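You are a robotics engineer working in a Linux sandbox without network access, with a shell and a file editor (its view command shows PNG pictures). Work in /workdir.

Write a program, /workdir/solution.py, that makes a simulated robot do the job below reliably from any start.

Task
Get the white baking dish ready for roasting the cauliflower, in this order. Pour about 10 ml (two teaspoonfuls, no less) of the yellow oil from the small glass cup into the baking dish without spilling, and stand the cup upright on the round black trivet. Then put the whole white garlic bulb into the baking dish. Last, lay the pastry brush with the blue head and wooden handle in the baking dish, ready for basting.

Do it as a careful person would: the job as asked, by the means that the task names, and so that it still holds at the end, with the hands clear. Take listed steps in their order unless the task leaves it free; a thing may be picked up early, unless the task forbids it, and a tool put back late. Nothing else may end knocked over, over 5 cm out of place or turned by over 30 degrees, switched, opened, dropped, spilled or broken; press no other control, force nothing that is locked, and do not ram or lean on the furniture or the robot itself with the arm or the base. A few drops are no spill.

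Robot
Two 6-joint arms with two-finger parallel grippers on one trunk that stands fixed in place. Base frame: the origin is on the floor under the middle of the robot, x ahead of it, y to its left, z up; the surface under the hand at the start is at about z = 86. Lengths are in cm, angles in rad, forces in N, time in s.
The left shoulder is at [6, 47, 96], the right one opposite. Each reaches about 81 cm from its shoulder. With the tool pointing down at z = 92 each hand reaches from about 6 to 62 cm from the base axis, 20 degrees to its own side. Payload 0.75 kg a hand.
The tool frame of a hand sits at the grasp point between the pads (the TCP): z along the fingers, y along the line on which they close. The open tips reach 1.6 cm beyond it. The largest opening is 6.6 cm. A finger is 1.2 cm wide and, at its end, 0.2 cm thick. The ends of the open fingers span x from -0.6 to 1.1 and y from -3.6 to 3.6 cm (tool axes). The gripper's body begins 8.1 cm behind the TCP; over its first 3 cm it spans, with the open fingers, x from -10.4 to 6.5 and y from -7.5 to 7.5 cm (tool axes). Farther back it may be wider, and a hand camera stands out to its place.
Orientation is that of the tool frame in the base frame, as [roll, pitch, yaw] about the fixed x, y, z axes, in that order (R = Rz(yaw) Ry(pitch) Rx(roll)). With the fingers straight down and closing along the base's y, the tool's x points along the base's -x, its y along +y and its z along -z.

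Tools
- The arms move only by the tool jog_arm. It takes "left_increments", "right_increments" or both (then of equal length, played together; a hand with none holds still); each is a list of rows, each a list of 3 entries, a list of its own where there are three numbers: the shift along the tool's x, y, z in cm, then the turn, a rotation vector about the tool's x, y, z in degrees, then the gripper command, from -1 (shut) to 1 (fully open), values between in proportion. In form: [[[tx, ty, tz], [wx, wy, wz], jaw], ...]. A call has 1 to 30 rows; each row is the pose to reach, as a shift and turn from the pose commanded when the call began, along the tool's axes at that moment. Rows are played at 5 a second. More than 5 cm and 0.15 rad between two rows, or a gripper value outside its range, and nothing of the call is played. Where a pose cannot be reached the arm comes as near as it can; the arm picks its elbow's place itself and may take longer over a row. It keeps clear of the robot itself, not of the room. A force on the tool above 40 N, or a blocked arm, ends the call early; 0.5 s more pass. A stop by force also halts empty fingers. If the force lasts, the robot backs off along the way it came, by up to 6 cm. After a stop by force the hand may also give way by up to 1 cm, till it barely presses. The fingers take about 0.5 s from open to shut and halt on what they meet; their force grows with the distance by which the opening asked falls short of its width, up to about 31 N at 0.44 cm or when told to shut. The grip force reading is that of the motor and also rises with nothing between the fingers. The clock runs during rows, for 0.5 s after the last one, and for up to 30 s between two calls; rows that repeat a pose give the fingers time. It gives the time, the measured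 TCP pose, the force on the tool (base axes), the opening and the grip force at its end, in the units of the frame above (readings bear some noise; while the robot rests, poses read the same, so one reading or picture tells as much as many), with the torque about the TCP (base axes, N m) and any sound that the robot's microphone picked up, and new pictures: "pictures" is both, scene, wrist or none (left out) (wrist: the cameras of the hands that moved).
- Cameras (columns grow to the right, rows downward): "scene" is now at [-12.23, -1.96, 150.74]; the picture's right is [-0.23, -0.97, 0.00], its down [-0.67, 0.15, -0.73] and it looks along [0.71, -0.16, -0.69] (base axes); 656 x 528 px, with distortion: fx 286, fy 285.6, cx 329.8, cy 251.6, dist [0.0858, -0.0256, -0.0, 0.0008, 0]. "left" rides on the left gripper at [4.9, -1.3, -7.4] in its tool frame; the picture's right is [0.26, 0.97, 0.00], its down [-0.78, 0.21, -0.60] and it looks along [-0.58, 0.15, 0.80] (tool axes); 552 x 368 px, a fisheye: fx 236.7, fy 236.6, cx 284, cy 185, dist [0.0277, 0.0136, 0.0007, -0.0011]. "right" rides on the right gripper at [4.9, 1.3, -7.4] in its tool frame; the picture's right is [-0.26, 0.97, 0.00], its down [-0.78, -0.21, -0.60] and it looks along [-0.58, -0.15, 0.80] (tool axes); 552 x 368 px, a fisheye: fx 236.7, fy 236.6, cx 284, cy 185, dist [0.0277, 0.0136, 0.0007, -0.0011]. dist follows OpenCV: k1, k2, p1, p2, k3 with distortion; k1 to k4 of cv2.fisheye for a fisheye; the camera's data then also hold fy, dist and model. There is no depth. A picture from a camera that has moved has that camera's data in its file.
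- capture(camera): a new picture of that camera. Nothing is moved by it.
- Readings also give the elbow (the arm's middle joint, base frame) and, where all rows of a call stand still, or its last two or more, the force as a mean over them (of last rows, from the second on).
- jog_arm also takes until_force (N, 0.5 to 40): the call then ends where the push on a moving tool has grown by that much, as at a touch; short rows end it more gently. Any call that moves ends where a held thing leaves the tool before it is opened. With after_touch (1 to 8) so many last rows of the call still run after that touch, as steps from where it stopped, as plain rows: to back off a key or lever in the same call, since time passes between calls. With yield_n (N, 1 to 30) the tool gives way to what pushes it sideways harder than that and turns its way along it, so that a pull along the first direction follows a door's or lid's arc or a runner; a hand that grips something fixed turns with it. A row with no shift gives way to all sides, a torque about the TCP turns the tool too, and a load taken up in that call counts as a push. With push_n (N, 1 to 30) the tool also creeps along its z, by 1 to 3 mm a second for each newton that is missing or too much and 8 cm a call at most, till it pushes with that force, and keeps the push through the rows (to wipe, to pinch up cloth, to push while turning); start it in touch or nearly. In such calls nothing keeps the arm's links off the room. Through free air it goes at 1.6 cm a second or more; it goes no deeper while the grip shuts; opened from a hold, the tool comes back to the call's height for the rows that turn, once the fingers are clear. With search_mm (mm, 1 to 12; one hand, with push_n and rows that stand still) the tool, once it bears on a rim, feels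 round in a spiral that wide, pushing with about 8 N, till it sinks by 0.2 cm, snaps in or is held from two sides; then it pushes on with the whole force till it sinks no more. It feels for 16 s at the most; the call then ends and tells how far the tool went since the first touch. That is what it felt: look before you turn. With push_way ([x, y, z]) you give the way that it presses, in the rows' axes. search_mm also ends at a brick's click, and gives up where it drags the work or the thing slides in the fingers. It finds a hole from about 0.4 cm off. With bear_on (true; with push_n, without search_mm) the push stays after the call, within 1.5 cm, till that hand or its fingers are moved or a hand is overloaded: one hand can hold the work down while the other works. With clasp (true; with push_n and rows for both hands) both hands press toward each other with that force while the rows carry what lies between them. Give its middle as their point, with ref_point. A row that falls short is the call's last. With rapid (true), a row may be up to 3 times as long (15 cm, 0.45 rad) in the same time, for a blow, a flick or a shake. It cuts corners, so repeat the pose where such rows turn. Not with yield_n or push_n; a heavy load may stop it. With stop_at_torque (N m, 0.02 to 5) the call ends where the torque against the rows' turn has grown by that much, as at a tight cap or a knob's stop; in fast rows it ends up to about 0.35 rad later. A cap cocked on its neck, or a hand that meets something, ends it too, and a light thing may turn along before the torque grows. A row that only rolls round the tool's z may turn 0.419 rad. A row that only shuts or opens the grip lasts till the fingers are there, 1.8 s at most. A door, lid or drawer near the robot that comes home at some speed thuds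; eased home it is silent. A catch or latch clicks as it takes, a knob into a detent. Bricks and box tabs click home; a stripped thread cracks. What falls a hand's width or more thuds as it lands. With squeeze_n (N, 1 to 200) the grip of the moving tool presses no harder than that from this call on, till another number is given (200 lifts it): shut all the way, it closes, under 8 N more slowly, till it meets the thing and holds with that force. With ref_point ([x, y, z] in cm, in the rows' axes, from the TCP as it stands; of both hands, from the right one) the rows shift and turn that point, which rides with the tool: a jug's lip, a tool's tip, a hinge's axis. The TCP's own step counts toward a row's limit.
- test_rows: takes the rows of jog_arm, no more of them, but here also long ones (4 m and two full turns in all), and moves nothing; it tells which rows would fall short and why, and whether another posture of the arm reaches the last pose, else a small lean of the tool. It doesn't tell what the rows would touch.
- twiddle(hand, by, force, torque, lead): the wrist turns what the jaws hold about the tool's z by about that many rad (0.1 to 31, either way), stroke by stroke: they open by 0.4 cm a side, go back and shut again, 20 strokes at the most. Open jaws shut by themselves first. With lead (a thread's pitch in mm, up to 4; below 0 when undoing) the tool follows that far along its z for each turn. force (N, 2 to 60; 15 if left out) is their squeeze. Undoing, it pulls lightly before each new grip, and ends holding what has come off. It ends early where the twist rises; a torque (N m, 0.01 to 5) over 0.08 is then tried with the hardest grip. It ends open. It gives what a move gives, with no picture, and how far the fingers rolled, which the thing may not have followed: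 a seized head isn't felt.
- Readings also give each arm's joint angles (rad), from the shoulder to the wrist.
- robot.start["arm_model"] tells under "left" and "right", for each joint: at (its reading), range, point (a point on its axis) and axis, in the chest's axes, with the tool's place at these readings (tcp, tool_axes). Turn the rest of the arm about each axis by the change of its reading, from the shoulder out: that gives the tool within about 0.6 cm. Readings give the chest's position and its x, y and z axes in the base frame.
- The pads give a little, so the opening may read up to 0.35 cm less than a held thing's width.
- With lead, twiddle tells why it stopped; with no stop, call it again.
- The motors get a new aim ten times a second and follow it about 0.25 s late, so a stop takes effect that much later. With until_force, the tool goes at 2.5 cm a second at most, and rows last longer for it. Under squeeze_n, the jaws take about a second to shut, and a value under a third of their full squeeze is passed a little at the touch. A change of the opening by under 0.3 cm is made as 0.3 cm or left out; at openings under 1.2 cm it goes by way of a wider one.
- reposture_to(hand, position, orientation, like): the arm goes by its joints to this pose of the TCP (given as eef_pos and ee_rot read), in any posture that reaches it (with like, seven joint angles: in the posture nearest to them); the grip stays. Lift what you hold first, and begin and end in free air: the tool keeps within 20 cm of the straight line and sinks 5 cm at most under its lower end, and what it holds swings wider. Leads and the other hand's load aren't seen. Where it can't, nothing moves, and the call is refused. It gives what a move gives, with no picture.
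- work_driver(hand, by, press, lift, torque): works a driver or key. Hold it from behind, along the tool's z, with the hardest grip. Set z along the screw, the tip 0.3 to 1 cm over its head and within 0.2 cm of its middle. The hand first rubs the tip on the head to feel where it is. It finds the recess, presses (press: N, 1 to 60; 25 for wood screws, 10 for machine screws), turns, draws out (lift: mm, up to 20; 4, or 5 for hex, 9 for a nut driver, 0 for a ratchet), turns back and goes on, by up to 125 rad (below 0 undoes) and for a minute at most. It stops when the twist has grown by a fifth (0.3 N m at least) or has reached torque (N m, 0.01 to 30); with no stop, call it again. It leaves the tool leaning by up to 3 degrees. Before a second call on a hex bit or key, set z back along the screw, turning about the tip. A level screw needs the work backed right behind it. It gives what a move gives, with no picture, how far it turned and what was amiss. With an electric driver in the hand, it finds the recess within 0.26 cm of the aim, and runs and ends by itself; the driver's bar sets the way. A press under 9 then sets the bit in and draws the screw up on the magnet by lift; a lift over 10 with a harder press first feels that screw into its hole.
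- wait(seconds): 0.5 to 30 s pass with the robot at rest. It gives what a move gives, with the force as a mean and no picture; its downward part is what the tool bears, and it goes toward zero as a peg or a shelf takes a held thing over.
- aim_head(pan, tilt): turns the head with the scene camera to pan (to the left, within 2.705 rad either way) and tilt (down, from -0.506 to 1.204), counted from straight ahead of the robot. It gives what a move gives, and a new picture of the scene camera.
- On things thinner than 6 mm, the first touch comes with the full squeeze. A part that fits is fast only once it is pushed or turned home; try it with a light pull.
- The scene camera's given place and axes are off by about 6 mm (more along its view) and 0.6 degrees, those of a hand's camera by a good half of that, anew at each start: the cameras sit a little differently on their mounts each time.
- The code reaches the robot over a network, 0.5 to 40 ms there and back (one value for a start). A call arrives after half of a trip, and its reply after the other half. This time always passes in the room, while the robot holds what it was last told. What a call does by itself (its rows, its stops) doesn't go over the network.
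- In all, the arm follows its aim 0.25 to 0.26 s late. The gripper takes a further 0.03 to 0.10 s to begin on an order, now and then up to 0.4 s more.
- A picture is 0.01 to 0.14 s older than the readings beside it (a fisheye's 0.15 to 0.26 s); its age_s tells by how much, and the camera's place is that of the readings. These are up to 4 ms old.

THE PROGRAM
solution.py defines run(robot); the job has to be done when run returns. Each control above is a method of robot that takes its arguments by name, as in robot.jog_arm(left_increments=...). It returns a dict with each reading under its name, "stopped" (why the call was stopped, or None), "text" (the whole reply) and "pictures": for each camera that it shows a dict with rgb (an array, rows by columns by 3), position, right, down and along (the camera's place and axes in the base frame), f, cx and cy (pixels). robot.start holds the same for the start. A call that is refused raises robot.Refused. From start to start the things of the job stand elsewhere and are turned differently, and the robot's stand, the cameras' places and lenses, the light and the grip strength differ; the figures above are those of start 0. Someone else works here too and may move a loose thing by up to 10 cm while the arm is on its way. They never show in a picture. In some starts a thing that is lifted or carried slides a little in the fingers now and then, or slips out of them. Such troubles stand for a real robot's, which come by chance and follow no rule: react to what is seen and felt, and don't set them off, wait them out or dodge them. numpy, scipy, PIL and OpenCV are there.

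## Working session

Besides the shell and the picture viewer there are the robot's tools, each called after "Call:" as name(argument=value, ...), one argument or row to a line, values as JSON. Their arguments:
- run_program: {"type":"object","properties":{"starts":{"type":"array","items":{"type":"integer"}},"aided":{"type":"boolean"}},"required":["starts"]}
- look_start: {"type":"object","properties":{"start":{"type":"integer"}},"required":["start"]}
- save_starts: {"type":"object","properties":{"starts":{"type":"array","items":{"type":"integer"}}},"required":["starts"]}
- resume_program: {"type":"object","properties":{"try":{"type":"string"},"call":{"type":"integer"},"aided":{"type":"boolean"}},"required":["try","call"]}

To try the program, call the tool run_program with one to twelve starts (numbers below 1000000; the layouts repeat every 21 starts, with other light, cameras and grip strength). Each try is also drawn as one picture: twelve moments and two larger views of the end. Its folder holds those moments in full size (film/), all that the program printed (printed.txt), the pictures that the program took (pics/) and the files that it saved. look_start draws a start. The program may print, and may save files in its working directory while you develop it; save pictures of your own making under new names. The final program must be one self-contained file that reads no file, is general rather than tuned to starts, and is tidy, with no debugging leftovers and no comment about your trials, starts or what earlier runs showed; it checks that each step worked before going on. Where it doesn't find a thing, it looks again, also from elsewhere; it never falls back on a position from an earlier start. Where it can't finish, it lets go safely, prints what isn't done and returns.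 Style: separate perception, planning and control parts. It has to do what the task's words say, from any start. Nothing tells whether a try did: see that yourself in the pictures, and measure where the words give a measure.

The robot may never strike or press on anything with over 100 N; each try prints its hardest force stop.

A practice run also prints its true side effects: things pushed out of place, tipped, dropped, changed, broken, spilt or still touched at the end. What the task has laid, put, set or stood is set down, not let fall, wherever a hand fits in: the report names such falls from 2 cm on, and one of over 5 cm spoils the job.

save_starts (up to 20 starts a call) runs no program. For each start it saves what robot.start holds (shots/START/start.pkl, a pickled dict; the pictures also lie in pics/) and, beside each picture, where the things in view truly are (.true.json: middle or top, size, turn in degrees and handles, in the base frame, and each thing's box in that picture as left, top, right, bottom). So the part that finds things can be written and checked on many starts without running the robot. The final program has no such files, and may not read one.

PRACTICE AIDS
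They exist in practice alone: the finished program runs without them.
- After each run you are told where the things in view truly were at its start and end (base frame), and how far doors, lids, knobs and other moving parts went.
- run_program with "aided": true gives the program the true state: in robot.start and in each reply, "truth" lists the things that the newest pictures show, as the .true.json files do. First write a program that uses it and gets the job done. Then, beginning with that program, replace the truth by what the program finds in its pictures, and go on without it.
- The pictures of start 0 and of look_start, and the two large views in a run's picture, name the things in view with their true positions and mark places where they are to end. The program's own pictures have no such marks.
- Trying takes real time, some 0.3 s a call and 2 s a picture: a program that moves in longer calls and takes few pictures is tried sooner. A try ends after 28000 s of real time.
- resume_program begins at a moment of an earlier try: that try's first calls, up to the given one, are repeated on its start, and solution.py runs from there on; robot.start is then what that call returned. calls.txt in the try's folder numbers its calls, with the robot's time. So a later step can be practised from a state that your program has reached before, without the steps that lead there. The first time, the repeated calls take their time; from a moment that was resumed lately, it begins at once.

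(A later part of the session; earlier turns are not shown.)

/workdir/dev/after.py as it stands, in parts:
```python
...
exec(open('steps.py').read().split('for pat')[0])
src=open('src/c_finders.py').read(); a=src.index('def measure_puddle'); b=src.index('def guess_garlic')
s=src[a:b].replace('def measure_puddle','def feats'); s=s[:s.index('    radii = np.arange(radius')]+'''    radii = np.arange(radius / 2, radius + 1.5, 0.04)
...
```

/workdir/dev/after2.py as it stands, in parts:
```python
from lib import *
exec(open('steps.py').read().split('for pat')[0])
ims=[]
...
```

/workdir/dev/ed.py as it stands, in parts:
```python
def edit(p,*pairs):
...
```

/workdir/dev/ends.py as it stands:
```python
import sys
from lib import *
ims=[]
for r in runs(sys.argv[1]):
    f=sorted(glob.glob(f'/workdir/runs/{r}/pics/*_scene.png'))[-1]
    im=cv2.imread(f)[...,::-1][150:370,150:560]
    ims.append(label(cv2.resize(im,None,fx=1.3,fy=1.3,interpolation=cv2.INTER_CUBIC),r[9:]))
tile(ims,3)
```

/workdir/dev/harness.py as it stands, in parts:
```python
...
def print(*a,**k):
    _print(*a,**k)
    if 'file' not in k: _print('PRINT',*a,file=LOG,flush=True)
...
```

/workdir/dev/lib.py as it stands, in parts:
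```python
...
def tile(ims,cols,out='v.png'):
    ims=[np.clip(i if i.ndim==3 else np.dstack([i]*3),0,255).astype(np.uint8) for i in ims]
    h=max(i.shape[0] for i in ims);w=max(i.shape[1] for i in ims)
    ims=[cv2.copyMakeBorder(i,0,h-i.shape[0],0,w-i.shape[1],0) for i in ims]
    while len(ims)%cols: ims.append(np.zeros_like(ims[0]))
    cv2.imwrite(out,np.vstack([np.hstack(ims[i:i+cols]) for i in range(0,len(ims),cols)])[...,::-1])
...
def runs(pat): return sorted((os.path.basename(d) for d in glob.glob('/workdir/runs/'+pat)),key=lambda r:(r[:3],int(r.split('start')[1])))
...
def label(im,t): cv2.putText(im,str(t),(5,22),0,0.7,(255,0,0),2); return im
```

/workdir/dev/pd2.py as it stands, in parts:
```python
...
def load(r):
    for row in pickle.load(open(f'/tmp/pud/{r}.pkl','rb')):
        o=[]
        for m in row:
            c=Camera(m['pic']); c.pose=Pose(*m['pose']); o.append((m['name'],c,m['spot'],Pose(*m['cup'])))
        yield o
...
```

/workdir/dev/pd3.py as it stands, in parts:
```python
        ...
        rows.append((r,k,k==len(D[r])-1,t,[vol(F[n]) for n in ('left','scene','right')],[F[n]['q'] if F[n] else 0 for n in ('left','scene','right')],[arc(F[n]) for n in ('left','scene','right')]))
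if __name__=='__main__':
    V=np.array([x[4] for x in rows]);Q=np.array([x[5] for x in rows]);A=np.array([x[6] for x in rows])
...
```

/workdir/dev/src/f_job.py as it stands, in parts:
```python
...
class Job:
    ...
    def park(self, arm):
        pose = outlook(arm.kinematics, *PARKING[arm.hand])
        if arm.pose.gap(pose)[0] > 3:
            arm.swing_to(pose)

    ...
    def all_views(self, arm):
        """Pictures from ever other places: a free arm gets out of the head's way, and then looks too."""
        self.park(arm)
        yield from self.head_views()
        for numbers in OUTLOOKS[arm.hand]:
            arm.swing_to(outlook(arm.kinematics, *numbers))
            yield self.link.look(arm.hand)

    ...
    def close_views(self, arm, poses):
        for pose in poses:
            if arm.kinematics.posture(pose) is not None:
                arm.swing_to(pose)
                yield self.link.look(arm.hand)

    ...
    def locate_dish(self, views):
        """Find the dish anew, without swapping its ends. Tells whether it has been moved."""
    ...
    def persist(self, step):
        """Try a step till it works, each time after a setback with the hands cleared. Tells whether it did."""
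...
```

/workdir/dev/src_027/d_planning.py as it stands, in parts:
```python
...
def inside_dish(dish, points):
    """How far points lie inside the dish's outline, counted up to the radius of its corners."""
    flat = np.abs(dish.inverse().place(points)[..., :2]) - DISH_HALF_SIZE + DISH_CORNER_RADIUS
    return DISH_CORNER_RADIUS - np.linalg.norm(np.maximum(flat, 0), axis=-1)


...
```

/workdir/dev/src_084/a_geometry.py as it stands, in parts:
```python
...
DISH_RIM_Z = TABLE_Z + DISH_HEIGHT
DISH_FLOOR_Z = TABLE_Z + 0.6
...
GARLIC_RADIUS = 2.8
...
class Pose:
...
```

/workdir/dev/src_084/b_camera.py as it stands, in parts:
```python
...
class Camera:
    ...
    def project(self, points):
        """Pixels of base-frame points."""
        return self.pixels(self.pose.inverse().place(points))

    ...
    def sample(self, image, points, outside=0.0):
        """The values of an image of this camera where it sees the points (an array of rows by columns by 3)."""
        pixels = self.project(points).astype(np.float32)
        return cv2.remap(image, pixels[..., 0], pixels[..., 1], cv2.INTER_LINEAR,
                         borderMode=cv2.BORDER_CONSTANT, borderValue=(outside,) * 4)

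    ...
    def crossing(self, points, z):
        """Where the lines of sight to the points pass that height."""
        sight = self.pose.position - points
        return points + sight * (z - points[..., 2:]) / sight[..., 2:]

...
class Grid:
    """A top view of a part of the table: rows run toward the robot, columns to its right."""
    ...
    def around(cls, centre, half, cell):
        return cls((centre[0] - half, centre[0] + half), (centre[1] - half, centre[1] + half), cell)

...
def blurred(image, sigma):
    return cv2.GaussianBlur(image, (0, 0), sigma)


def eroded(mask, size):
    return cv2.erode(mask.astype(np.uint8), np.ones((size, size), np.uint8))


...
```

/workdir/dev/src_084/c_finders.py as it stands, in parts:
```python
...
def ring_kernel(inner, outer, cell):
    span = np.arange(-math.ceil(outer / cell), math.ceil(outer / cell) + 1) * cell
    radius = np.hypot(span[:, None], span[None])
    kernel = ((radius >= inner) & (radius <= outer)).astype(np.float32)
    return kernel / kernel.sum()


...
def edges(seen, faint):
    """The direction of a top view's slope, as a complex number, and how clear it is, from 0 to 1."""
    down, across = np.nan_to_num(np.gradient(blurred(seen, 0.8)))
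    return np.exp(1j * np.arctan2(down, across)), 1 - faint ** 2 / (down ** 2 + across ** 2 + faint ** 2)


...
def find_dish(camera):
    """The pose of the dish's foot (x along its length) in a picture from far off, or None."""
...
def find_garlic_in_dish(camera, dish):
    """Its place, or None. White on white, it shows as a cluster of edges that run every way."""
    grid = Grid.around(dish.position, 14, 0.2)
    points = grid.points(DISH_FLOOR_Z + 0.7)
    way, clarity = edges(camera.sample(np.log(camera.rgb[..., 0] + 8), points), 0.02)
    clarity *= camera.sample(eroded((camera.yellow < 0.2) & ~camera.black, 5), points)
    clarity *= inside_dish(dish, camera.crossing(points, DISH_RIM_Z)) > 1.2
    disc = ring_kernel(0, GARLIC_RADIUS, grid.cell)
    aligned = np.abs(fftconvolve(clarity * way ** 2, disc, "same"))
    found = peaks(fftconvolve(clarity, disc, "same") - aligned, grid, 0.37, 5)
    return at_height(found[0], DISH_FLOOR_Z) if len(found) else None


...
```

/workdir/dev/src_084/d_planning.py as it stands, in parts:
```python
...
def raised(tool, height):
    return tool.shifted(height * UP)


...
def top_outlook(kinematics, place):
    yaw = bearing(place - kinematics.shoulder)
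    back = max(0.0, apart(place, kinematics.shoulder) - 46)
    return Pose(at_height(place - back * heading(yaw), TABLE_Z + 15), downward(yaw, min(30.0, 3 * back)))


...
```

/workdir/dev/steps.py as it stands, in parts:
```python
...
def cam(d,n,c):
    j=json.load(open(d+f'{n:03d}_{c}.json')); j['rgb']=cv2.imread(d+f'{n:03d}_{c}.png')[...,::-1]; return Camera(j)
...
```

Call:
run_program(
  starts=[740013,740014,740015,740016,740017,740018,740019,740020,740021,740022,740023,740024],
)

```text
start 740013: the program ran to its end; ended at 275 s after 181 calls; force stops 0; side effects: none; picture: runs/084_start740013/film.png
truly, at the start (base frame, cm): glass oil cup middle [66.6, -20.1, 88.2], turned 88.0 degrees; baking dish middle [37.3, -4.0, 88.7], turned -179.0 degrees; trivet middle [32.9, -43.5, 86.9], turned -135.0 degrees; garlic bulb middle [33.4, -24.8, 88.6], turned 71.0 degrees; pastry brush middle [39.1, 24.6, 86.6], turned 133.0 degrees; hot plate dial middle [59.4, 55.5, 89.2], turned to -0.0 degrees (shut 0.0, open -240.0); seasoning dish middle [58.2, -21.8, 87.2], turned -91.0 degrees; pepper dish middle [58.8, -9.8, 87.2], turned -90.0 degrees
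truly, at the end (base frame, cm): glass oil cup middle [33.2, -43.7, 90.0], turned 45.0 degrees; baking dish middle [37.3, -4.0, 88.7], turned -179.0 degrees; trivet middle [32.9, -43.5, 86.9], turned -135.0 degrees; garlic bulb middle [31.1, -7.3, 89.2], turned 90.0 degrees; pastry brush middle [37.0, 0.6, 87.2], turned 179.0 degrees; hot plate dial middle [59.4, 55.5, 89.2], turned to -0.0 degrees (shut 0.0, open -240.0); teaspoon middle [57.5, -58.0, 86.7], turned -86.0 degrees; steel pot middle [73.5, 58.5, 99.9], turned -90.0 degrees; whisk middle [68.0, -71.5, 88.3], turned 2.0 degrees
truly, parts that move: hot plate dial turns from 0 (shut) to -240 (open) degrees: -0 at the start, -0 to -0 on the way, -0 at the end
Poured about 12.6 ml.
Done.

start 740014: the program ran to its end; ended at 272 s after 171 calls; force stops 0; side effects: none; picture: runs/084_start740014/film.png
truly, at the start (base frame, cm): glass oil cup middle [69.1, -18.2, 88.2], turned -83.0 degrees; baking dish middle [37.0, 3.0, 88.7], turned -83.0 degrees; trivet middle [31.5, -34.7, 86.9], turned -12.0 degrees; garlic bulb middle [32.3, -18.6, 88.6], turned -110.0 degrees; pastry brush middle [35.1, 34.5, 86.6], turned 74.0 degrees; salt dish middle [59.0, 6.0, 87.2], turned -91.0 degrees; pepper dish middle [58.8, -4.8, 87.2], turned -90.0 degrees; teaspoon middle [57.5, -53.0, 86.7], turned -86.0 degrees
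truly, at the end (base frame, cm): glass oil cup middle [32.3, -34.7, 90.0], turned -119.0 degrees; baking dish middle [37.0, 3.0, 88.7], turned -83.0 degrees; trivet middle [31.5, -34.7, 86.9], turned -12.0 degrees; garlic bulb middle [41.1, -2.6, 89.2], turned -103.0 degrees; pastry brush middle [31.8, 2.3, 87.2], turned 95.0 degrees; hot plate dial middle [59.4, 60.5, 89.2], turned to -0.0 degrees (shut 0.0, open -240.0); teaspoon middle [57.5, -53.0, 86.7], turned -86.0 degrees; whisk middle [68.0, -66.5, 88.3], turned 2.0 degrees; steel pot middle [73.5, 63.5, 99.9], turned -90.0 degrees
truly, parts that move: hot plate dial turns from 0 (shut) to -240 (open) degrees: -0 at the start, -0 to -0 on the way, -0 at the end
Poured about 11.1 ml.
Done.

start 740015: the program ran to its end; ended at 301 s after 192 calls; force stops 0; side effects: none; picture: runs/084_start740015/film.png
truly, at the start (base frame, cm): glass oil cup middle [69.6, -21.9, 88.2], turned 53.0 degrees; baking dish middle [36.2, 0.2, 88.7], turned -107.0 degrees; trivet middle [32.3, -42.0, 86.9], turned -129.0 degrees; garlic bulb middle [42.5, -23.4, 88.6], turned -31.0 degrees; pastry brush middle [37.6, 25.2, 86.6], turned -176.0 degrees; salt dish middle [59.0, 1.0, 87.2], turned -91.0 degrees; pepper dish middle [58.8, -9.8, 87.2], turned -90.0 degrees; seasoning dish middle [58.2, -21.9, 87.2], turned -91.0 degrees
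truly, at the end (base frame, cm): glass oil cup middle [32.8, -42.3, 90.0], turned 4.0 degrees; baking dish middle [36.2, 0.2, 88.7], turned -107.0 degrees; trivet middle [32.3, -42.0, 86.9], turned -129.0 degrees; garlic bulb middle [37.7, -6.5, 89.2], turned -16.0 degrees; pastry brush middle [31.4, 1.1, 87.2], turned 73.0 degrees; hot plate dial middle [59.4, 55.5, 89.2], turned to -0.0 degrees (shut 0.0, open -240.0); teaspoon middle [57.5, -58.0, 86.7], turned -86.0 degrees; steel pot middle [73.5, 58.5, 99.9], turned -90.0 degrees; whisk middle [68.0, -71.5, 88.3], turned 2.0 degrees
truly, parts that move: hot plate dial turns from 0 (shut) to -240 (open) degrees: -0 at the start, -0 to -0 on the way, -0 at the end
Poured about 11.2 ml.
Setback: the left hand lost what it held.
Done.

start 740016: the program ran to its end; ended at 267 s after 170 calls; force stops 0; side effects: none; picture: runs/084_start740016/film.png
truly, at the start (base frame, cm): glass oil cup middle [79.2, -24.2, 88.2], turned -17.0 degrees; baking dish middle [39.2, -10.1, 88.7], turned 99.0 degrees; trivet middle [59.8, -42.4, 86.9], turned -84.0 degrees; garlic bulb middle [42.3, -36.9, 88.6], turned 171.0 degrees; pastry brush middle [50.9, 26.5, 86.6], turned 103.0 degrees; hot plate dial middle [64.4, 50.5, 89.2], turned to -0.0 degrees (shut 0.0, open -240.0)
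truly, at the end (base frame, cm): glass oil cup middle [60.2, -42.3, 90.0], turned -27.0 degrees; baking dish middle [39.2, -10.1, 88.7], turned 99.0 degrees; trivet middle [59.8, -42.4, 86.9], turned -84.0 degrees; garlic bulb middle [42.0, -3.7, 89.2], turned -157.0 degrees; pastry brush middle [34.9, -11.2, 87.2], turned 98.0 degrees; hot plate dial middle [64.4, 50.5, 89.2], turned to -0.0 degrees (shut 0.0, open -240.0); teaspoon middle [62.5, -63.0, 86.7], turned -86.0 degrees
truly, parts that move: hot plate dial turns from 0 (shut) to -240 (open) degrees: -0 at the start, -0 to -0 on the way, -0 at the end
Poured about 11.2 ml.
Done.

start 740017: the program ran to its end; ended at 268 s after 178 calls; force stops 0; side effects: none; picture: runs/084_start740017/film.png
truly, at the start (base frame, cm): glass oil cup middle [68.0, -27.0, 88.2], turned -26.0 degrees; baking dish middle [38.6, -11.2, 88.7], turned 1.0 degrees; trivet middle [40.0, -48.2, 86.9], turned -26.0 degrees; garlic bulb middle [29.5, -28.8, 88.6], turned 69.0 degrees; pastry brush middle [51.3, 18.1, 86.6], turned 171.0 degrees; hot plate dial middle [59.4, 50.5, 89.2], turned to -0.0 degrees (shut 0.0, open -240.0); seasoning dish middle [58.2, -26.8, 87.2], turned -91.0 degrees; steel pot middle [73.5, 53.5, 99.9], turned -90.0 degrees; pepper dish middle [58.8, -14.8, 87.2], turned -90.0 degrees; hot plate middle [73.4, 53.5, 89.7], turned -90.0 degrees; salt dish middle [59.0, -4.0, 87.2], turned -91.0 degrees
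truly, at the end (base frame, cm): glass oil cup middle [40.6, -48.2, 90.0], turned -42.0 degrees; baking dish middle [38.5, -10.9, 88.7], turned 1.0 degrees; trivet middle [40.0, -48.2, 86.9], turned -26.0 degrees; garlic bulb middle [32.5, -14.0, 89.2], turned 83.0 degrees; pastry brush middle [38.5, -6.6, 87.2], turned 179.0 degrees; hot plate dial middle [59.4, 50.5, 89.2], turned to -0.0 degrees (shut 0.0, open -240.0); teaspoon middle [57.5, -63.0, 86.7], turned -86.0 degrees; steel pot middle [73.5, 53.5, 99.9], turned -90.0 degrees
truly, parts that move: hot plate dial turns from 0 (shut) to -240 (open) degrees: -0 at the start, -0 to -0 on the way, -0 at the end
Poured about 11.1 ml.
Done.

start 740018: the program ran to its end; ended at 275 s after 177 calls; force stops 0; side effects: none; picture: runs/084_start740018/film.png
truly, at the start (base frame, cm): glass oil cup middle [67.1, -15.8, 88.2], turned 178.0 degrees; baking dish middle [36.3, 2.3, 88.7], turned -167.0 degrees; trivet middle [48.9, -36.4, 86.9], turned 173.0 degrees; garlic bulb middle [30.0, -20.8, 88.6], turned -27.0 degrees; pastry brush middle [48.2, 24.9, 86.6], turned -8.0 degrees; seasoning dish middle [58.2, -21.8, 87.2], turned -91.0 degrees; pepper dish middle [58.8, -9.8, 87.2], turned -90.0 degrees; salt dish middle [59.0, 1.0, 87.2], turned -91.0 degrees
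truly, at the end (base frame, cm): glass oil cup middle [49.4, -36.5, 90.0], turned 154.0 degrees; baking dish middle [36.3, 2.3, 88.7], turned -167.0 degrees; trivet middle [48.9, -36.4, 86.9], turned 173.0 degrees; garlic bulb middle [31.2, -1.8, 89.2], turned -14.0 degrees; pastry brush middle [34.9, 6.5, 87.2], turned 12.0 degrees; hot plate dial middle [59.4, 55.5, 89.2], turned to -0.0 degrees (shut 0.0, open -240.0); teaspoon middle [57.5, -58.0, 86.7], turned -86.0 degrees; steel pot middle [73.5, 58.5, 99.9], turned -90.0 degrees; whisk middle [68.0, -71.5, 88.3], turned 2.0 degrees
truly, parts that move: hot plate dial turns from 0 (shut) to -240 (open) degrees: -0 at the start, -0 to -0 on the way, -0 at the end
Poured about 11.6 ml.
Done.

start 740019: the program ran to its end; ended at 283 s after 185 calls; force stops 0; side effects: none; picture: runs/084_start740019/film.png
truly, at the start (base frame, cm): glass oil cup middle [78.0, -29.3, 88.2], turned 175.0 degrees; baking dish middle [35.4, -1.8, 88.7], turned -171.0 degrees; trivet middle [35.0, -48.8, 86.9], turned 35.0 degrees; garlic bulb middle [34.1, -29.1, 88.6], turned 96.0 degrees; pastry brush middle [46.0, 23.8, 86.6], turned -42.0 degrees; hot plate dial middle [59.4, 50.5, 89.2], turned to -0.0 degrees (shut 0.0, open -240.0); steel pot middle [73.5, 53.5, 99.9], turned -90.0 degrees; seasoning dish middle [58.2, -26.8, 87.2], turned -91.0 degrees; pepper dish middle [58.8, -14.8, 87.2], turned -90.0 degrees; hot plate middle [73.4, 53.5, 89.7], turned -90.0 degrees; salt dish middle [59.0, -4.0, 87.2], turned -91.0 degrees
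truly, at the end (base frame, cm): glass oil cup middle [35.2, -48.8, 90.0], turned -146.0 degrees; baking dish middle [35.4, -1.8, 88.7], turned -171.0 degrees; trivet middle [35.0, -48.8, 86.9], turned 35.0 degrees; garlic bulb middle [30.0, -6.0, 89.2], turned 124.0 degrees; pastry brush middle [34.4, 2.5, 87.2], turned 8.0 degrees; hot plate dial middle [59.4, 50.5, 89.2], turned to -0.0 degrees (shut 0.0, open -240.0); teaspoon middle [57.5, -63.0, 86.7], turned -86.0 degrees; steel pot middle [73.5, 53.5, 99.9], turned -90.0 degrees
truly, parts that move: hot plate dial turns from 0 (shut) to -240 (open) degrees: -0 at the start, -0 to -0 on the way, -0 at the end
Poured about 11.6 ml.
Done.

start 740020: the program ran to its end; ended at 275 s after 171 calls; force stops 0; side effects: none; picture: runs/084_start740020/film.png
truly, at the start (base frame, cm): glass oil cup middle [75.5, -28.5, 88.2], turned 64.0 degrees; baking dish middle [38.0, -6.0, 88.7], turned -90.0 degrees; trivet middle [54.5, -41.7, 86.9], turned 79.0 degrees; garlic bulb middle [38.2, -35.6, 88.6], turned -128.0 degrees; pastry brush middle [40.0, 20.0, 86.6], turned -10.0 degrees; seasoning dish middle [58.2, -26.8, 87.2], turned -91.0 degrees; pepper dish middle [58.8, -14.8, 87.2], turned -90.0 degrees; salt dish middle [59.0, -4.0, 87.2], turned -91.0 degrees
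truly, at the end (base frame, cm): glass oil cup middle [55.1, -41.6, 90.0], turned 76.0 degrees; baking dish middle [38.0, -6.0, 88.7], turned -90.0 degrees; trivet middle [54.5, -41.7, 86.9], turned 79.0 degrees; garlic bulb middle [41.2, -11.9, 89.2], turned -103.0 degrees; pastry brush middle [33.4, -6.5, 87.2], turned 89.0 degrees; hot plate dial middle [59.4, 50.5, 89.2], turned to -0.0 degrees (shut 0.0, open -240.0); teaspoon middle [57.5, -63.0, 86.7], turned -86.0 degrees; steel pot middle [73.5, 53.5, 99.9], turned -90.0 degrees
truly, parts that move: hot plate dial turns from 0 (shut) to -240 (open) degrees: -0 at the start, -0 to -0 on the way, -0 at the end
Poured about 11.1 ml.
Done.

start 740021: the program ran to its end; ended at 273 s after 176 calls; force stops 0; side effects: none; picture: runs/084_start740021/film.png
truly, at the start (base frame, cm): glass oil cup middle [73.3, -22.0, 88.2], turned -168.0 degrees; baking dish middle [33.3, -1.5, 88.7], turned -101.0 degrees; trivet middle [39.5, -45.3, 86.9], turned -45.0 degrees; garlic bulb middle [37.6, -23.1, 88.6], turned -83.0 degrees; pastry brush middle [39.5, 22.9, 86.6], turned -163.0 degrees; seasoning dish middle [58.2, -21.9, 87.2], turned -91.0 degrees; salt dish middle [59.0, 1.0, 87.2], turned -91.0 degrees; pepper dish middle [58.8, -9.8, 87.2], turned -90.0 degrees; teaspoon middle [57.5, -58.0, 86.7], turned -86.0 degrees
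truly, at the end (base frame, cm): glass oil cup middle [39.9, -45.5, 90.0], turned -143.0 degrees; baking dish middle [33.3, -1.5, 88.7], turned -101.0 degrees; trivet middle [39.5, -45.3, 86.9], turned -45.0 degrees; garlic bulb middle [35.1, -8.2, 89.2], turned -82.0 degrees; pastry brush middle [28.5, -1.1, 87.2], turned 79.0 degrees; hot plate dial middle [59.4, 55.5, 89.2], turned to -0.0 degrees (shut 0.0, open -240.0); teaspoon middle [57.5, -58.0, 86.7], turned -86.0 degrees; steel pot middle [73.5, 58.5, 99.9], turned -90.0 degrees; whisk middle [68.0, -71.5, 88.3], turned 2.0 degrees
truly, parts that move: hot plate dial turns from 0 (shut) to -240 (open) degrees: -0 at the start, -0 to -0 on the way, -0 at the end
Poured about 12.7 ml.
Done.

start 740022: the program ran to its end; ended at 284 s after 172 calls; force stops 0; side effects: none; picture: runs/084_start740022/film.png
truly, at the start (base frame, cm): glass oil cup middle [73.1, -24.3, 88.2], turned -148.0 degrees; baking dish middle [37.9, -0.7, 88.7], turned -86.0 degrees; trivet middle [54.7, -42.9, 86.9], turned -177.0 degrees; garlic bulb middle [38.2, -35.4, 88.6], turned 175.0 degrees; pastry brush middle [46.8, 27.6, 86.6], turned -155.0 degrees; seasoning dish middle [58.2, -26.8, 87.2], turned -91.0 degrees; pepper dish middle [58.8, -14.8, 87.2], turned -90.0 degrees; salt dish middle [59.0, -4.0, 87.2], turned -91.0 degrees
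truly, at the end (base frame, cm): glass oil cup middle [54.9, -43.0, 90.0], turned -143.0 degrees; baking dish middle [37.9, -0.7, 88.7], turned -86.0 degrees; trivet middle [54.7, -42.9, 86.9], turned -177.0 degrees; garlic bulb middle [41.3, -6.6, 89.2], turned -157.0 degrees; pastry brush middle [33.3, -1.3, 87.2], turned 94.0 degrees; hot plate dial middle [59.4, 50.5, 89.2], turned to -0.0 degrees (shut 0.0, open -240.0); teaspoon middle [57.5, -63.0, 86.7], turned -86.0 degrees; steel pot middle [73.5, 53.5, 99.9], turned -90.0 degrees; hot plate middle [73.4, 53.5, 89.7], turned -90.0 degrees
truly, parts that move: hot plate dial turns from 0 (shut) to -240 (open) degrees: -0 at the start, -0 to -0 on the way, -0 at the end
Poured about 11.7 ml.
Done.

start 740023: the program ran to its end; ended at 283 s after 176 calls; force stops 0; side effects: none; picture: runs/084_start740023/film.png
truly, at the start (base frame, cm): glass oil cup middle [74.1, -18.3, 88.2], turned 173.0 degrees; baking dish middle [35.5, 10.4, 88.7], turned -174.0 degrees; trivet middle [36.5, -36.1, 86.9], turned 33.0 degrees; garlic bulb middle [35.8, -16.8, 88.6], turned -123.0 degrees; pastry brush middle [47.6, 36.7, 86.6], turned 139.0 degrees; teaspoon middle [57.5, -53.0, 86.7], turned -86.0 degrees; salt dish middle [59.0, 6.0, 87.2], turned -91.0 degrees; pepper dish middle [58.8, -4.8, 87.2], turned -90.0 degrees
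truly, at the end (base frame, cm): glass oil cup middle [36.9, -36.1, 90.0], turned 151.0 degrees; baking dish middle [35.5, 10.5, 88.7], turned -174.0 degrees; trivet middle [36.5, -36.1, 86.9], turned 33.0 degrees; garlic bulb middle [30.2, 6.2, 89.2], turned -103.0 degrees; pastry brush middle [34.7, 17.4, 87.2], turned 4.0 degrees; teaspoon middle [57.5, -53.0, 86.7], turned -86.0 degrees; hot plate dial middle [59.4, 60.5, 89.2], turned to -0.0 degrees (shut 0.0, open -240.0); whisk middle [68.0, -66.5, 88.3], turned 2.0 degrees; steel pot middle [73.5, 63.5, 99.9], turned -90.0 degrees
truly, parts that move: hot plate dial turns from 0 (shut) to -240 (open) degrees: -0 at the start, -0 to -0 on the way, -0 at the end
Poured about 11.2 ml.
Done.

start 740024: the program ran to its end; ended at 302 s after 202 calls; force stops 0; side effects: none; picture: runs/084_start740024/film.png
truly, at the start (base frame, cm): glass oil cup middle [74.3, -26.7, 88.2], turned -59.0 degrees; baking dish middle [37.1, -2.6, 88.7], turned 113.0 degrees; trivet middle [52.2, -40.7, 86.9], turned 179.0 degrees; garlic bulb middle [38.7, -27.6, 88.6], turned 3.0 degrees; pastry brush middle [43.2, 28.6, 86.6], turned 128.0 degrees; hot plate dial middle [59.4, 50.5, 89.2], turned to -0.0 degrees (shut 0.0, open -240.0); steel pot middle [73.5, 53.5, 99.9], turned -90.0 degrees; hot plate middle [73.4, 53.5, 89.7], turned -90.0 degrees; teaspoon middle [57.5, -63.0, 86.7], turned -86.0 degrees
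truly, at the end (base frame, cm): glass oil cup middle [52.6, -41.0, 90.0], turned -47.0 degrees; baking dish middle [37.1, -2.6, 88.7], turned 113.0 degrees; trivet middle [52.2, -40.7, 86.9], turned 179.0 degrees; garlic bulb middle [38.2, 4.3, 89.2], turned 31.0 degrees; pastry brush middle [32.9, -4.5, 87.2], turned 112.0 degrees; hot plate dial middle [59.4, 50.5, 89.2], turned to -0.0 degrees (shut 0.0, open -240.0); teaspoon middle [57.5, -63.0, 86.7], turned -86.0 degrees; steel pot middle [73.5, 53.5, 99.9], turned -90.0 degrees
truly, parts that move: hot plate dial turns from 0 (shut) to -240 (open) degrees: -0 at the start, -0 to -0 on the way, -0 at the end
Poured about 11.2 ml.
Setback: the garlic is not in the dish.
Setback: the brush is no longer where it was.
Done.
```

```bash
cd /workdir/dev; python ends.py '084_*'; cp v.png v2.png; python - <<'E'
from lib import *
d='/workdir/runs/084_start740024/pics/'
N=sorted(f for f in os.listdir(d) if f.endswith('png'))
print([n[:-4] for n in N if int(n[:3])>135])
print(open('/workdir/runs/084_start740024/calls.txt').read().replace(' s ',' ').replace('\n',';')[-1500:])
E
```

```text
['137_right', '139_scene', '141_scene', '148_scene', '150_right', '152_scene', '153_scene', '155_right', '157_right', '161_right', '168_scene', '170_scene', '175_scene', '176_scene', '177_scene', '178_scene', '179_scene', '180_scene', '181_scene', '182_scene', '183_scene', '184_scene', '185_scene', '186_scene', '187_scene', '188_scene', '189_scene', '190_scene', '193_left', '195_left', '199_scene', '200_scene', '203_left', '205_left', '210_left', '212_scene', '214_scene', '219_scene', '220_scene']
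120 172.0 jog_arm;121 172.0 capture;122 172.1 capture;123 176.9 jog_arm;124 176.9 capture;125 178.7 jog_arm;126 178.7 capture;127 181.3 jog_arm;128 181.3 capture;129 183.6 jog_arm;130 185.9 jog_arm;131 188.4 jog_arm;132 190.7 jog_arm;133 194.6 jog_arm;134 194.6 capture;135 198.1 jog_arm;136 198.1 capture;137 201.4 jog_arm;138 201.4 capture;139 201.8 capture;140 205.0 jog_arm;141 205.0 capture;142 210.4 jog_arm;143 210.4 capture;144 212.4 jog_arm;145 213.7 jog_arm;146 213.7 capture;147 216.1 jog_arm;148 218.6 jog_arm;149 221.3 jog_arm;150 225.8 jog_arm;151 227.2 jog_arm;152 227.2 capture;153 229.9 jog_arm;154 230.0 capture;155 232.2 jog_arm;156 233.9 jog_arm;157 236.8 jog_arm;158 241.9 jog_arm;159 241.9 capture;160 242.2 capture;161 243.6 aim_head;162 243.6 capture;163 245.2 aim_head;164 245.2 capture;165 246.6 aim_head;166 246.6 capture;167 246.9 capture;168 248.2 aim_head;169 248.2 capture;170 249.9 aim_head;171 249.9 capture;172 251.2 aim_head;173 251.3 capture;174 251.6 capture;175 255.0 jog_arm;176 257.0 jog_arm;177 257.0 capture;178 259.3 jog_arm;179 259.3 capture;180 262.3 jog_arm;181 265.4 jog_arm;182 265.4 capture;183 265.7 capture;184 269.2 jog_arm;185 271.1 jog_arm;186 271.1 capture;187 273.5 jog_arm;188 273.5 capture;189 276.0 jog_arm;190 278.5 jog_arm;191 281.2 jog_arm;192 281.2 capture;193 286.9 jog_arm;194 286.9 capture;195 289.7 jog_arm;196 289.7 capture;197 291.8 jog_arm;198 294.0 jog_arm;199 296.9 jog_arm;200 301.4 jog_arm;201 301.4 capture;202 301.6 capture;
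```

View /workdir/dev/v2.png

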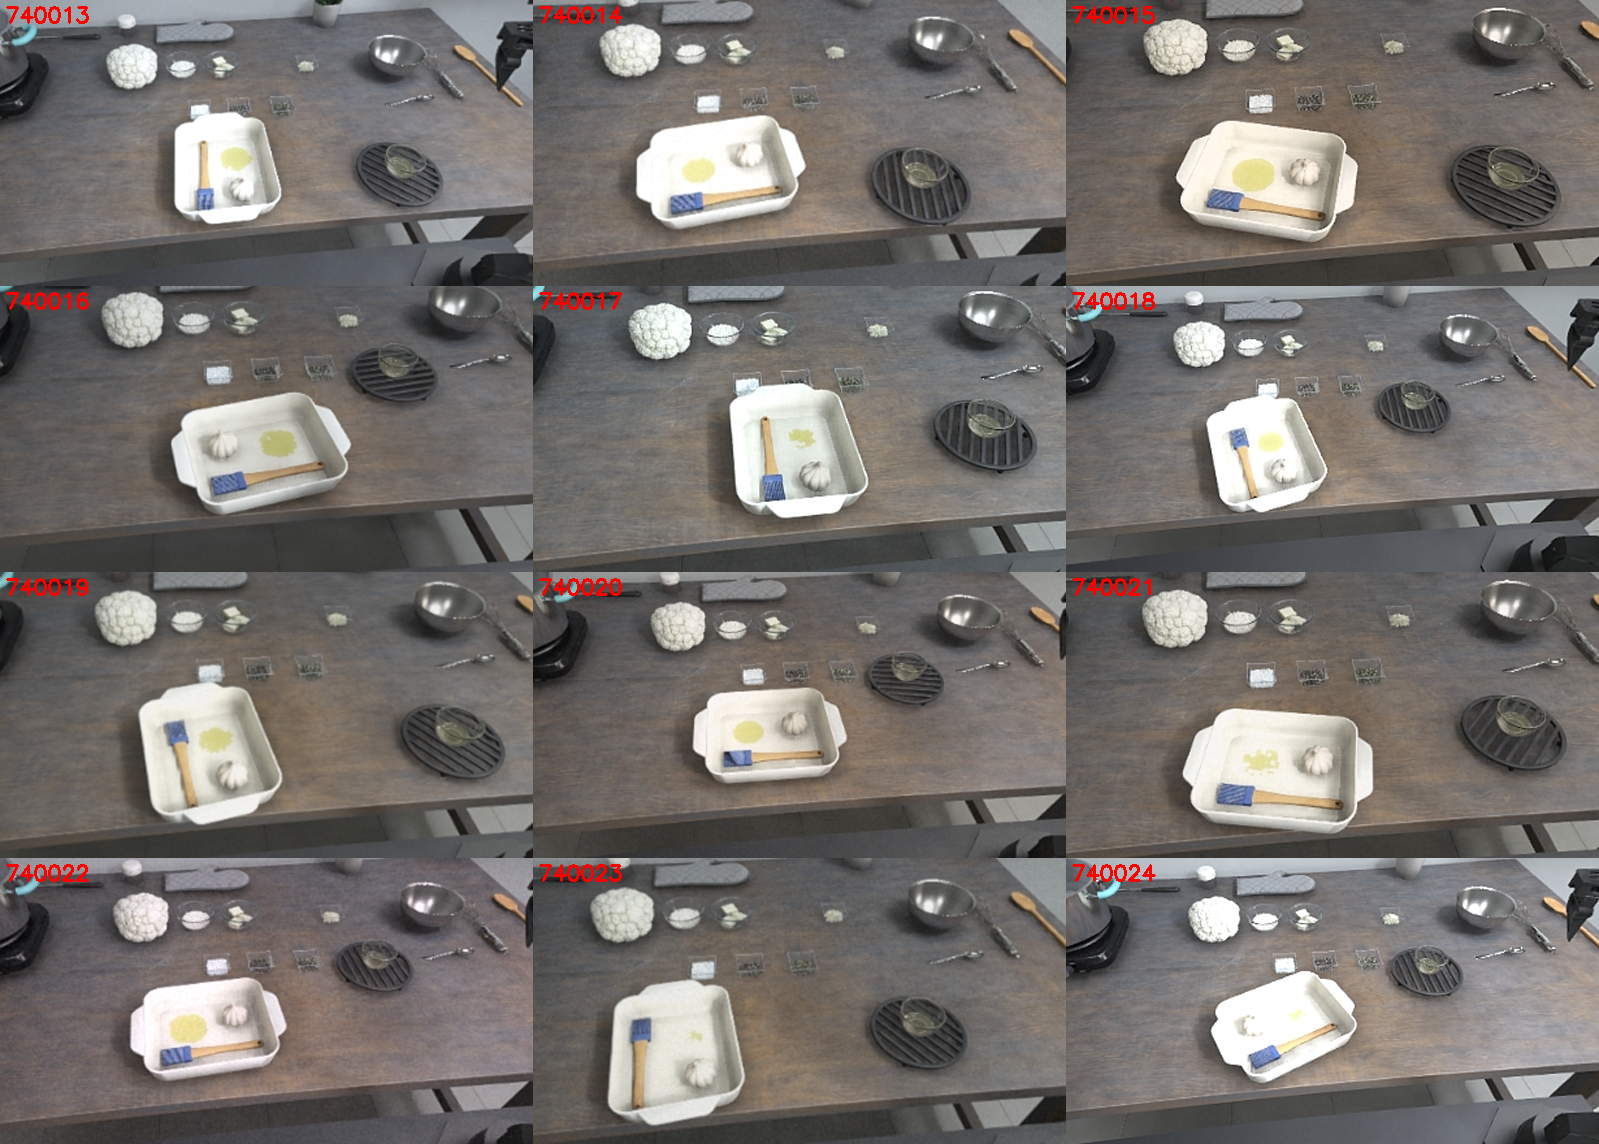

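```bash
cd /workdir/dev; cat steps.py | head -14; cat > gd.py <<'E'
from lib import *
exec(open('steps.py').read().split('for pat')[0])
def gscore(camera,dish,ch=0):
    grid = Grid.around(dish.position, 14, 0.2)
    points = grid.points(DISH_FLOOR_Z + 0.7)
    way, clarity = edges(camera.sample(np.log(camera.rgb[..., ch] + 8), points), 0.02)
    clarity *= camera.sample(eroded((camera.yellow < 0.2) & ~camera.black, 5), points)
    clarity *= inside_dish(dish, camera.crossing(points, DISH_RIM_Z)) > 1.2
    disc = ring_kernel(0, GARLIC_RADIUS, grid.cell)
    aligned = np.abs(fftconvolve(clarity * way ** 2, disc, "same"))
    s=fftconvolve(clarity, disc, "same") - aligned
    return s.max(), grid.points(0).reshape(-1,3)[s.argmax()][:2]
if __name__=='__main__':
    d='/workdir/runs/084_start740024/pics/'; ims=[]
    for n in (153,175,176,178,180,182,183,185,187,189):
        c=cam(d,n,'scene'); dish=find_dish(c)
        if dish is None: print(n,None); continue
        print(n,dish.position,gscore(c,dish),gscore(c,dish,2))
        u=c.project(dish.position).astype(int); ims.append(label(cv2.resize(c.rgb[u[1]-55:u[1]+55,u[0]-80:u[0]+80],None,fx=2,fy=2,interpolation=cv2.INTER_CUBIC),n))
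    tile(ims,5)
E
python gd.py; grep -n "class Camera" -A60 src/b_camera.py | grep -n -E "bright|warm|yellow|green|black" ; grep -n "def top_outlook" -A10 src/d_planning.py;  grep -n "def outlook" -A10 src/d_planning.py
```

```text
from lib import *
import re,warnings
warnings.filterwarnings('ignore')
def cam(d,n,c):
    j=json.load(open(d+f'{n:03d}_{c}.json')); j['rgb']=cv2.imread(d+f'{n:03d}_{c}.png')[...,::-1]; return Camera(j)
far=Pose(np.array([0,0,300.]),np.eye(3))
for pat in sys.argv[1:]:
  for r in runs(pat):
    d=f'/workdir/runs/{r}/pics/'
    nums=[(int(f[:3]),f[4:-4]) for f in sorted(os.listdir(d)) if f.endswith('png')]; S=set(nums)
    L=[n for n,c in nums if c=='left' and (n+1,'scene') in S and (n+2,'right') in S and n>10]
    c=cam(d,L[-1],'left'); g=Grid.around(np.array([40,0,86.]),28,0.25); P=g.points(DISH_FLOOR_Z+.1)
    y=c.sample(np.where(c.black,0,c.yellow)*(c.bright>0.45),P); y=((y>0.15)&(y<0.55)).astype(np.float32)
    sc=ring_mean(y,0,3.6,g.cell)-0.8*ring_mean(y,4.8,6.5,g.cell); spot=P.reshape(-1,3)[sc.argmax()]
153 [37.03 -2.39 86.  ] (np.float32(0.11702712), array([ 48.43, -10.19])) (np.float32(0.12797013), array([ 48.23, -10.19]))
175 [37.03 -2.39 86.  ] (np.float32(0.31859517), array([39.83,  7.01])) (np.float32(0.3864903), array([40.03,  7.01]))
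176 [37.02 -2.37 86.  ] (np.float32(0.32305434), array([39.82,  7.03])) (np.float32(0.39131135), array([40.02,  7.03]))
178 [36.83 -2.51 86.  ] (np.float32(0.2930637), array([39.63,  6.89])) (np.float32(0.37728235), array([39.83,  6.89]))
180 [37.23 -2.41 86.  ] (np.float32(0.36545935), array([40.02,  6.79])) (np.float32(0.4331645), array([40.02,  6.79]))
182 [37.18 -2.46 86.  ] (np.float32(0.3514066), array([39.98,  6.94])) (np.float32(0.41583222), array([39.98,  6.94]))
183 [37.18 -2.46 86.  ] (np.float32(0.34282032), array([39.98,  6.94])) (np.float32(0.40542775), array([39.98,  6.94]))
185 [36.83 -2.51 86.  ] (np.float32(0.2885986), array([39.83,  6.89])) (np.float32(0.36980763), array([39.83,  6.89]))
187 [37.15 -2.46 86.  ] (np.float32(0.37592715), array([39.95,  6.94])) (np.float32(0.45749247), array([39.95,  6.94]))
189 [36.94 -2.44 86.  ] (np.float32(0.3079875), array([39.74,  6.96])) (np.float32(0.37191617), array([39.74,  6.96]))
135:def top_outlook(kinematics, place):
136-    yaw = bearing(place - kinematics.shoulder)
137-    back = max(0.0, apart(place, kinematics.shoulder) - 46)
138-    return Pose(at_height(place - back * heading(yaw), TABLE_Z + 15), downward(yaw, min(30.0, 3 * back)))
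139-
140-
141-def spot_in(dish, corner, spot):
142-    """A spot on the dish's floor, mirrored by the corner's signs."""
143-    return at_height(dish.place([*np.multiply(corner, spot), 0]), DISH_FLOOR_Z)
144-
145-
123:def outlook(kinematics, reach, inward, z, lean=0.0, spin=0.0, roll=0.0):
124-    """A pose over the table, counted from the shoulder and mirrored for the left arm."""
125-    side = -np.sign(kinematics.shoulder[1])
126-    return Pose(at_height(kinematics.shoulder + reach * heading(side * inward), z),
127-                downward(side * inward, lean, side * roll) @ turn("z", side * spin))
128-
129-
130-def cup_outlook(kinematics, place):
131-    yaw = bearing(place - kinematics.shoulder)
132-    return Pose(at_height(place - 11 * heading(yaw), TABLE_Z + 13), downward(yaw, 35))
133-
```

View /workdir/dev/v.png

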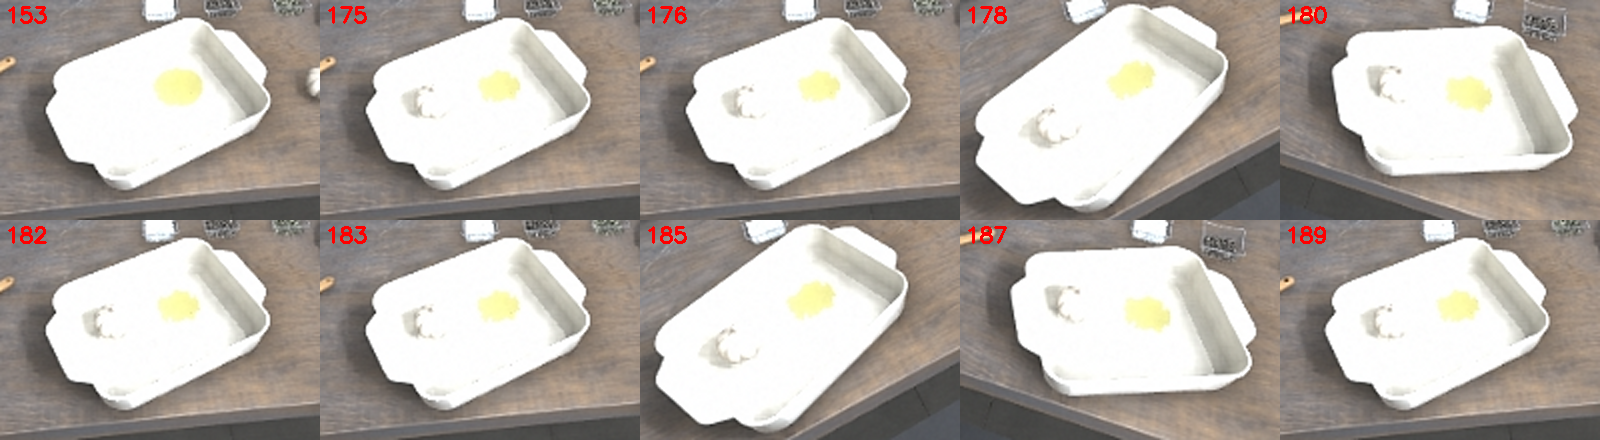

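```bash
cd /workdir/dev; cat > gd2.py <<'E'
from gd import *
out=[]
for r in sum([runs(p+'_*') for p in sys.argv[2:]],[]):
    d=f'/workdir/runs/{r}/pics/'
    nums=[(int(f[:3]),f[4:-4]) for f in sorted(os.listdir(d)) if f.endswith('png')]; S=set(nums)
    L=[n for n,c in nums if c=='left' and (n+1,'scene') in S and (n+2,'right') in S and n>10]
    if not L: continue
    lastright=max(n for n,c in nums if c=='right')
    pairs=[n for n,c in nums if c=='scene' and (n+1,'scene') in S and n>L[-1]+3]
    neg=[n for n in pairs if n<lastright][:1]; pos=[n for n in pairs if n>lastright][:1]
    for lab,n in [(0,n) for n in neg]+[(1,n) for n in pos]:
        c=cam(d,n,'scene'); dish=find_dish(c)
        if dish is not None: out.append((r,n,lab,dish.position,dish.axes))
pickle.dump(out,open(sys.argv[1],'wb'))
E
(python gd2.py /tmp/gda.pkl 042 043 044 045 052 053 & python gd2.py /tmp/gdb.pkl 054 060 066 070 084 055 057 059; wait) 2>&1 | tail -3
cat > gd3.py <<'E'
from gd import *
D=pickle.load(open('/tmp/gda.pkl','rb'))+pickle.load(open('/tmp/gdb.pkl','rb'))
def gs(camera,dish,img,faint,er=5):
    grid = Grid.around(dish.position, 14, 0.2)
    points = grid.points(DISH_FLOOR_Z + 0.7)
    way, clarity = edges(camera.sample(img, points), faint)
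    clarity *= camera.sample(eroded((camera.yellow < 0.2) & ~camera.black, er), points)
    clarity *= inside_dish(dish, camera.crossing(points, DISH_RIM_Z)) > 1.2
    disc = ring_kernel(0, GARLIC_RADIUS, grid.cell)
    aligned = np.abs(fftconvolve(clarity * way ** 2, disc, "same"))
    return (fftconvolve(clarity, disc, "same") - aligned).max()
V=[(ch,f) for ch in (0,1,2) for f in (0.012,0.02,0.03)]
A=[]
for r,n,lab,p,ax in D:
    c=cam(f'/workdir/runs/{r}/pics/',n,'scene'); dish=Pose(p,ax)
    A.append([gs(c,dish,np.log(c.rgb[...,ch]+8),f) for ch,f in V])
A=np.array(A); y=np.array([d[2] for d in D]); print((y==0).sum(),(y==1).sum())
for j,v in enumerate(V): print(v,'neg',np.sort(A[y==0,j])[-6:],'pos',np.sort(A[y==1,j])[:6],np.median(A[y==1,j]).round(2))
j=1
print([(D[i][0],D[i][1]) for i in np.where(y==0)[0][np.argsort(-A[y==0,j])[:5]]]); print([(D[i][0],D[i][1]) for i in np.where(y==1)[0][np.argsort(A[y==1,j])[:5]]])
E
python gd3.py
```

```text
132 132
(0, 0.012) neg [0.43 0.44 0.45 0.46 0.47 0.52] pos [0.42 0.45 0.45 0.47 0.51 0.52] 0.73
(0, 0.02) neg [0.27 0.27 0.29 0.31 0.31 0.32] pos [0.32 0.35 0.37 0.39 0.4  0.42] 0.59
(0, 0.03) neg [0.16 0.17 0.17 0.2  0.2  0.21] pos [0.23 0.26 0.28 0.29 0.32 0.32] 0.47
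(1, 0.012) neg [0.45 0.45 0.46 0.46 0.48 0.51] pos [0.43 0.47 0.48 0.51 0.53 0.55] 0.74
(1, 0.02) neg [0.27 0.28 0.3  0.31 0.32 0.32] pos [0.34 0.39 0.42 0.42 0.43 0.45] 0.61
(1, 0.03) neg [0.17 0.17 0.17 0.2  0.21 0.21] pos [0.25 0.3  0.32 0.33 0.33 0.34] 0.48
(2, 0.012) neg [0.49 0.49 0.51 0.51 0.53 0.56] pos [0.49 0.54 0.56 0.58 0.59 0.6 ] 0.77
(2, 0.02) neg [0.3  0.32 0.32 0.34 0.34 0.34] pos [0.39 0.45 0.47 0.48 0.49 0.5 ] 0.64
(2, 0.03) neg [0.19 0.19 0.2  0.21 0.23 0.23] pos [0.29 0.36 0.37 0.38 0.39 0.39] 0.52
[('066_start630023', 139), ('084_start740015', 143), ('054_start520019', 163), ('052_start4208', 144), ('060_start630001', 144)]
[('084_start740024', 175), ('045_start310019', 165), ('066_start630018', 173), ('060_start630005', 174), ('052_start4214', 165)]
```

```bash
cd /workdir/dev; cat > gd4.py <<'E'
from gd import *
D=pickle.load(open('/tmp/gda.pkl','rb'))+pickle.load(open('/tmp/gdb.pkl','rb'))
def gs(camera,dish):
    grid = Grid.around(dish.position, 14, 0.2)
    points = grid.points(DISH_FLOOR_Z + 0.7)
    mask=camera.sample(eroded((camera.yellow < 0.2) & ~camera.black, 5), points)*(inside_dish(dish, camera.crossing(points, DISH_RIM_Z)) > 1.2)
    disc = ring_kernel(0, GARLIC_RADIUS, grid.cell)
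    seen=camera.sample(np.log(camera.rgb[...,2]+8), points)
    g=np.hypot(*np.gradient(blurred(seen,0.8))); med=np.median(g[mask>0.5]); out=[]
    for a,k in V:
        way, clarity = edges(seen, a+k*med); clarity*=mask
        out.append((fftconvolve(clarity, disc, "same") - np.abs(fftconvolve(clarity * way ** 2, disc, "same"))).max())
    return out
V=[(0.03,0),(0.04,0),(0.06,0),(0.01,2),(0.015,2),(0.02,2),(0.01,3),(0.015,3),(0.01,4),(0.02,4)]
A=np.array([gs(cam(f'/workdir/runs/{r}/pics/',n,'scene'),Pose(p,ax)) for r,n,lab,p,ax in D]); y=np.array([d[2] for d in D])
np.set_printoptions(precision=3)
for j,v in enumerate(V): print(v,'neg',np.sort(A[y==0,j])[-4:],'pos',np.sort(A[y==1,j])[:4],np.median(A[y==1,j]).round(2), (A[y==1,j].min()/A[y==0,j].max()).round(2))
E
python gd4.py
```

```text
(0.03, 0) neg [0.195 0.213 0.227 0.231] pos [0.294 0.36  0.373 0.377] 0.52 1.27
(0.04, 0) neg [0.132 0.147 0.159 0.163] pos [0.227 0.279 0.288 0.296] 0.42 1.39
(0.06, 0) neg [0.079 0.087 0.087 0.091] pos [0.142 0.171 0.184 0.19 ] 0.28 1.57
(0.01, 2) neg [0.364 0.377 0.393 0.536] pos [0.413 0.442 0.446 0.451] 0.6 0.77
(0.015, 2) neg [0.264 0.27  0.301 0.395] pos [0.362 0.394 0.397 0.398] 0.53 0.91
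(0.02, 2) neg [0.216 0.218 0.233 0.293] pos [0.318 0.35  0.351 0.351] 0.48 1.08
(0.01, 3) neg [0.287 0.336 0.374 0.494] pos [0.325 0.349 0.351 0.368] 0.51 0.66
(0.015, 3) neg [0.222 0.237 0.287 0.364] pos [0.286 0.31  0.318 0.33 ] 0.46 0.79
(0.01, 4) neg [0.235 0.301 0.356 0.458] pos [0.259 0.276 0.282 0.302] 0.45 0.57
(0.02, 4) neg [0.154 0.157 0.213 0.251] pos [0.205 0.224 0.234 0.241] 0.37 0.82
```

```bash
cd /workdir/dev; grep -n "^from\|^import" src/a_geometry.py; python - <<'E'
from ed import edit
edit('c_finders.py',('np.log(camera.rgb[..., 0] + 8), points), 0.02)','np.log(camera.rgb[..., 2] + 8), points), 0.06)'),('- aligned, grid, 0.37, 5)','- aligned, grid, 0.115, 5)'),
 ('"""Its place, or None. White on white, it shows as a cluster of edges that run every way."""','"""Its place, or None. White on white, it shows as a cluster of edges that run every way, best in blue."""'))
E
cat > x_gw.py <<'E'

def experiment(robot):
    job=Job(robot); arm=job.right
    def look(tag):
        robot.tag=tag
        job.locate_dish(job.all_views(arm)); pickle.dump((job.dish.position,job.dish.axes),open(tag+'.pkl','wb'))
        poses=[raised(top_outlook(arm.kinematics,job.dish.position),dz) for dz in (6,12)]
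        for c in job.close_views(arm,poses): find_garlic_in_dish(c,job.dish)
        robot.tag=''; job.park(arm)
    for s in (job.calibrate,job.pour_oil,job.stand_cup): job.persist(s)
    look('neg'); job.persist(job.put_garlic); look('pos')
E
python mk.py x_gw.py
```

```text
6:import math
7:from dataclasses import dataclass
8:from functools import cached_property
9:from itertools import product
11:import cv2
12:import numpy as np
13:from scipy.optimize import least_squares
14:from scipy.signal import fftconvolve
15:from scipy.spatial.transform import Rotation
```

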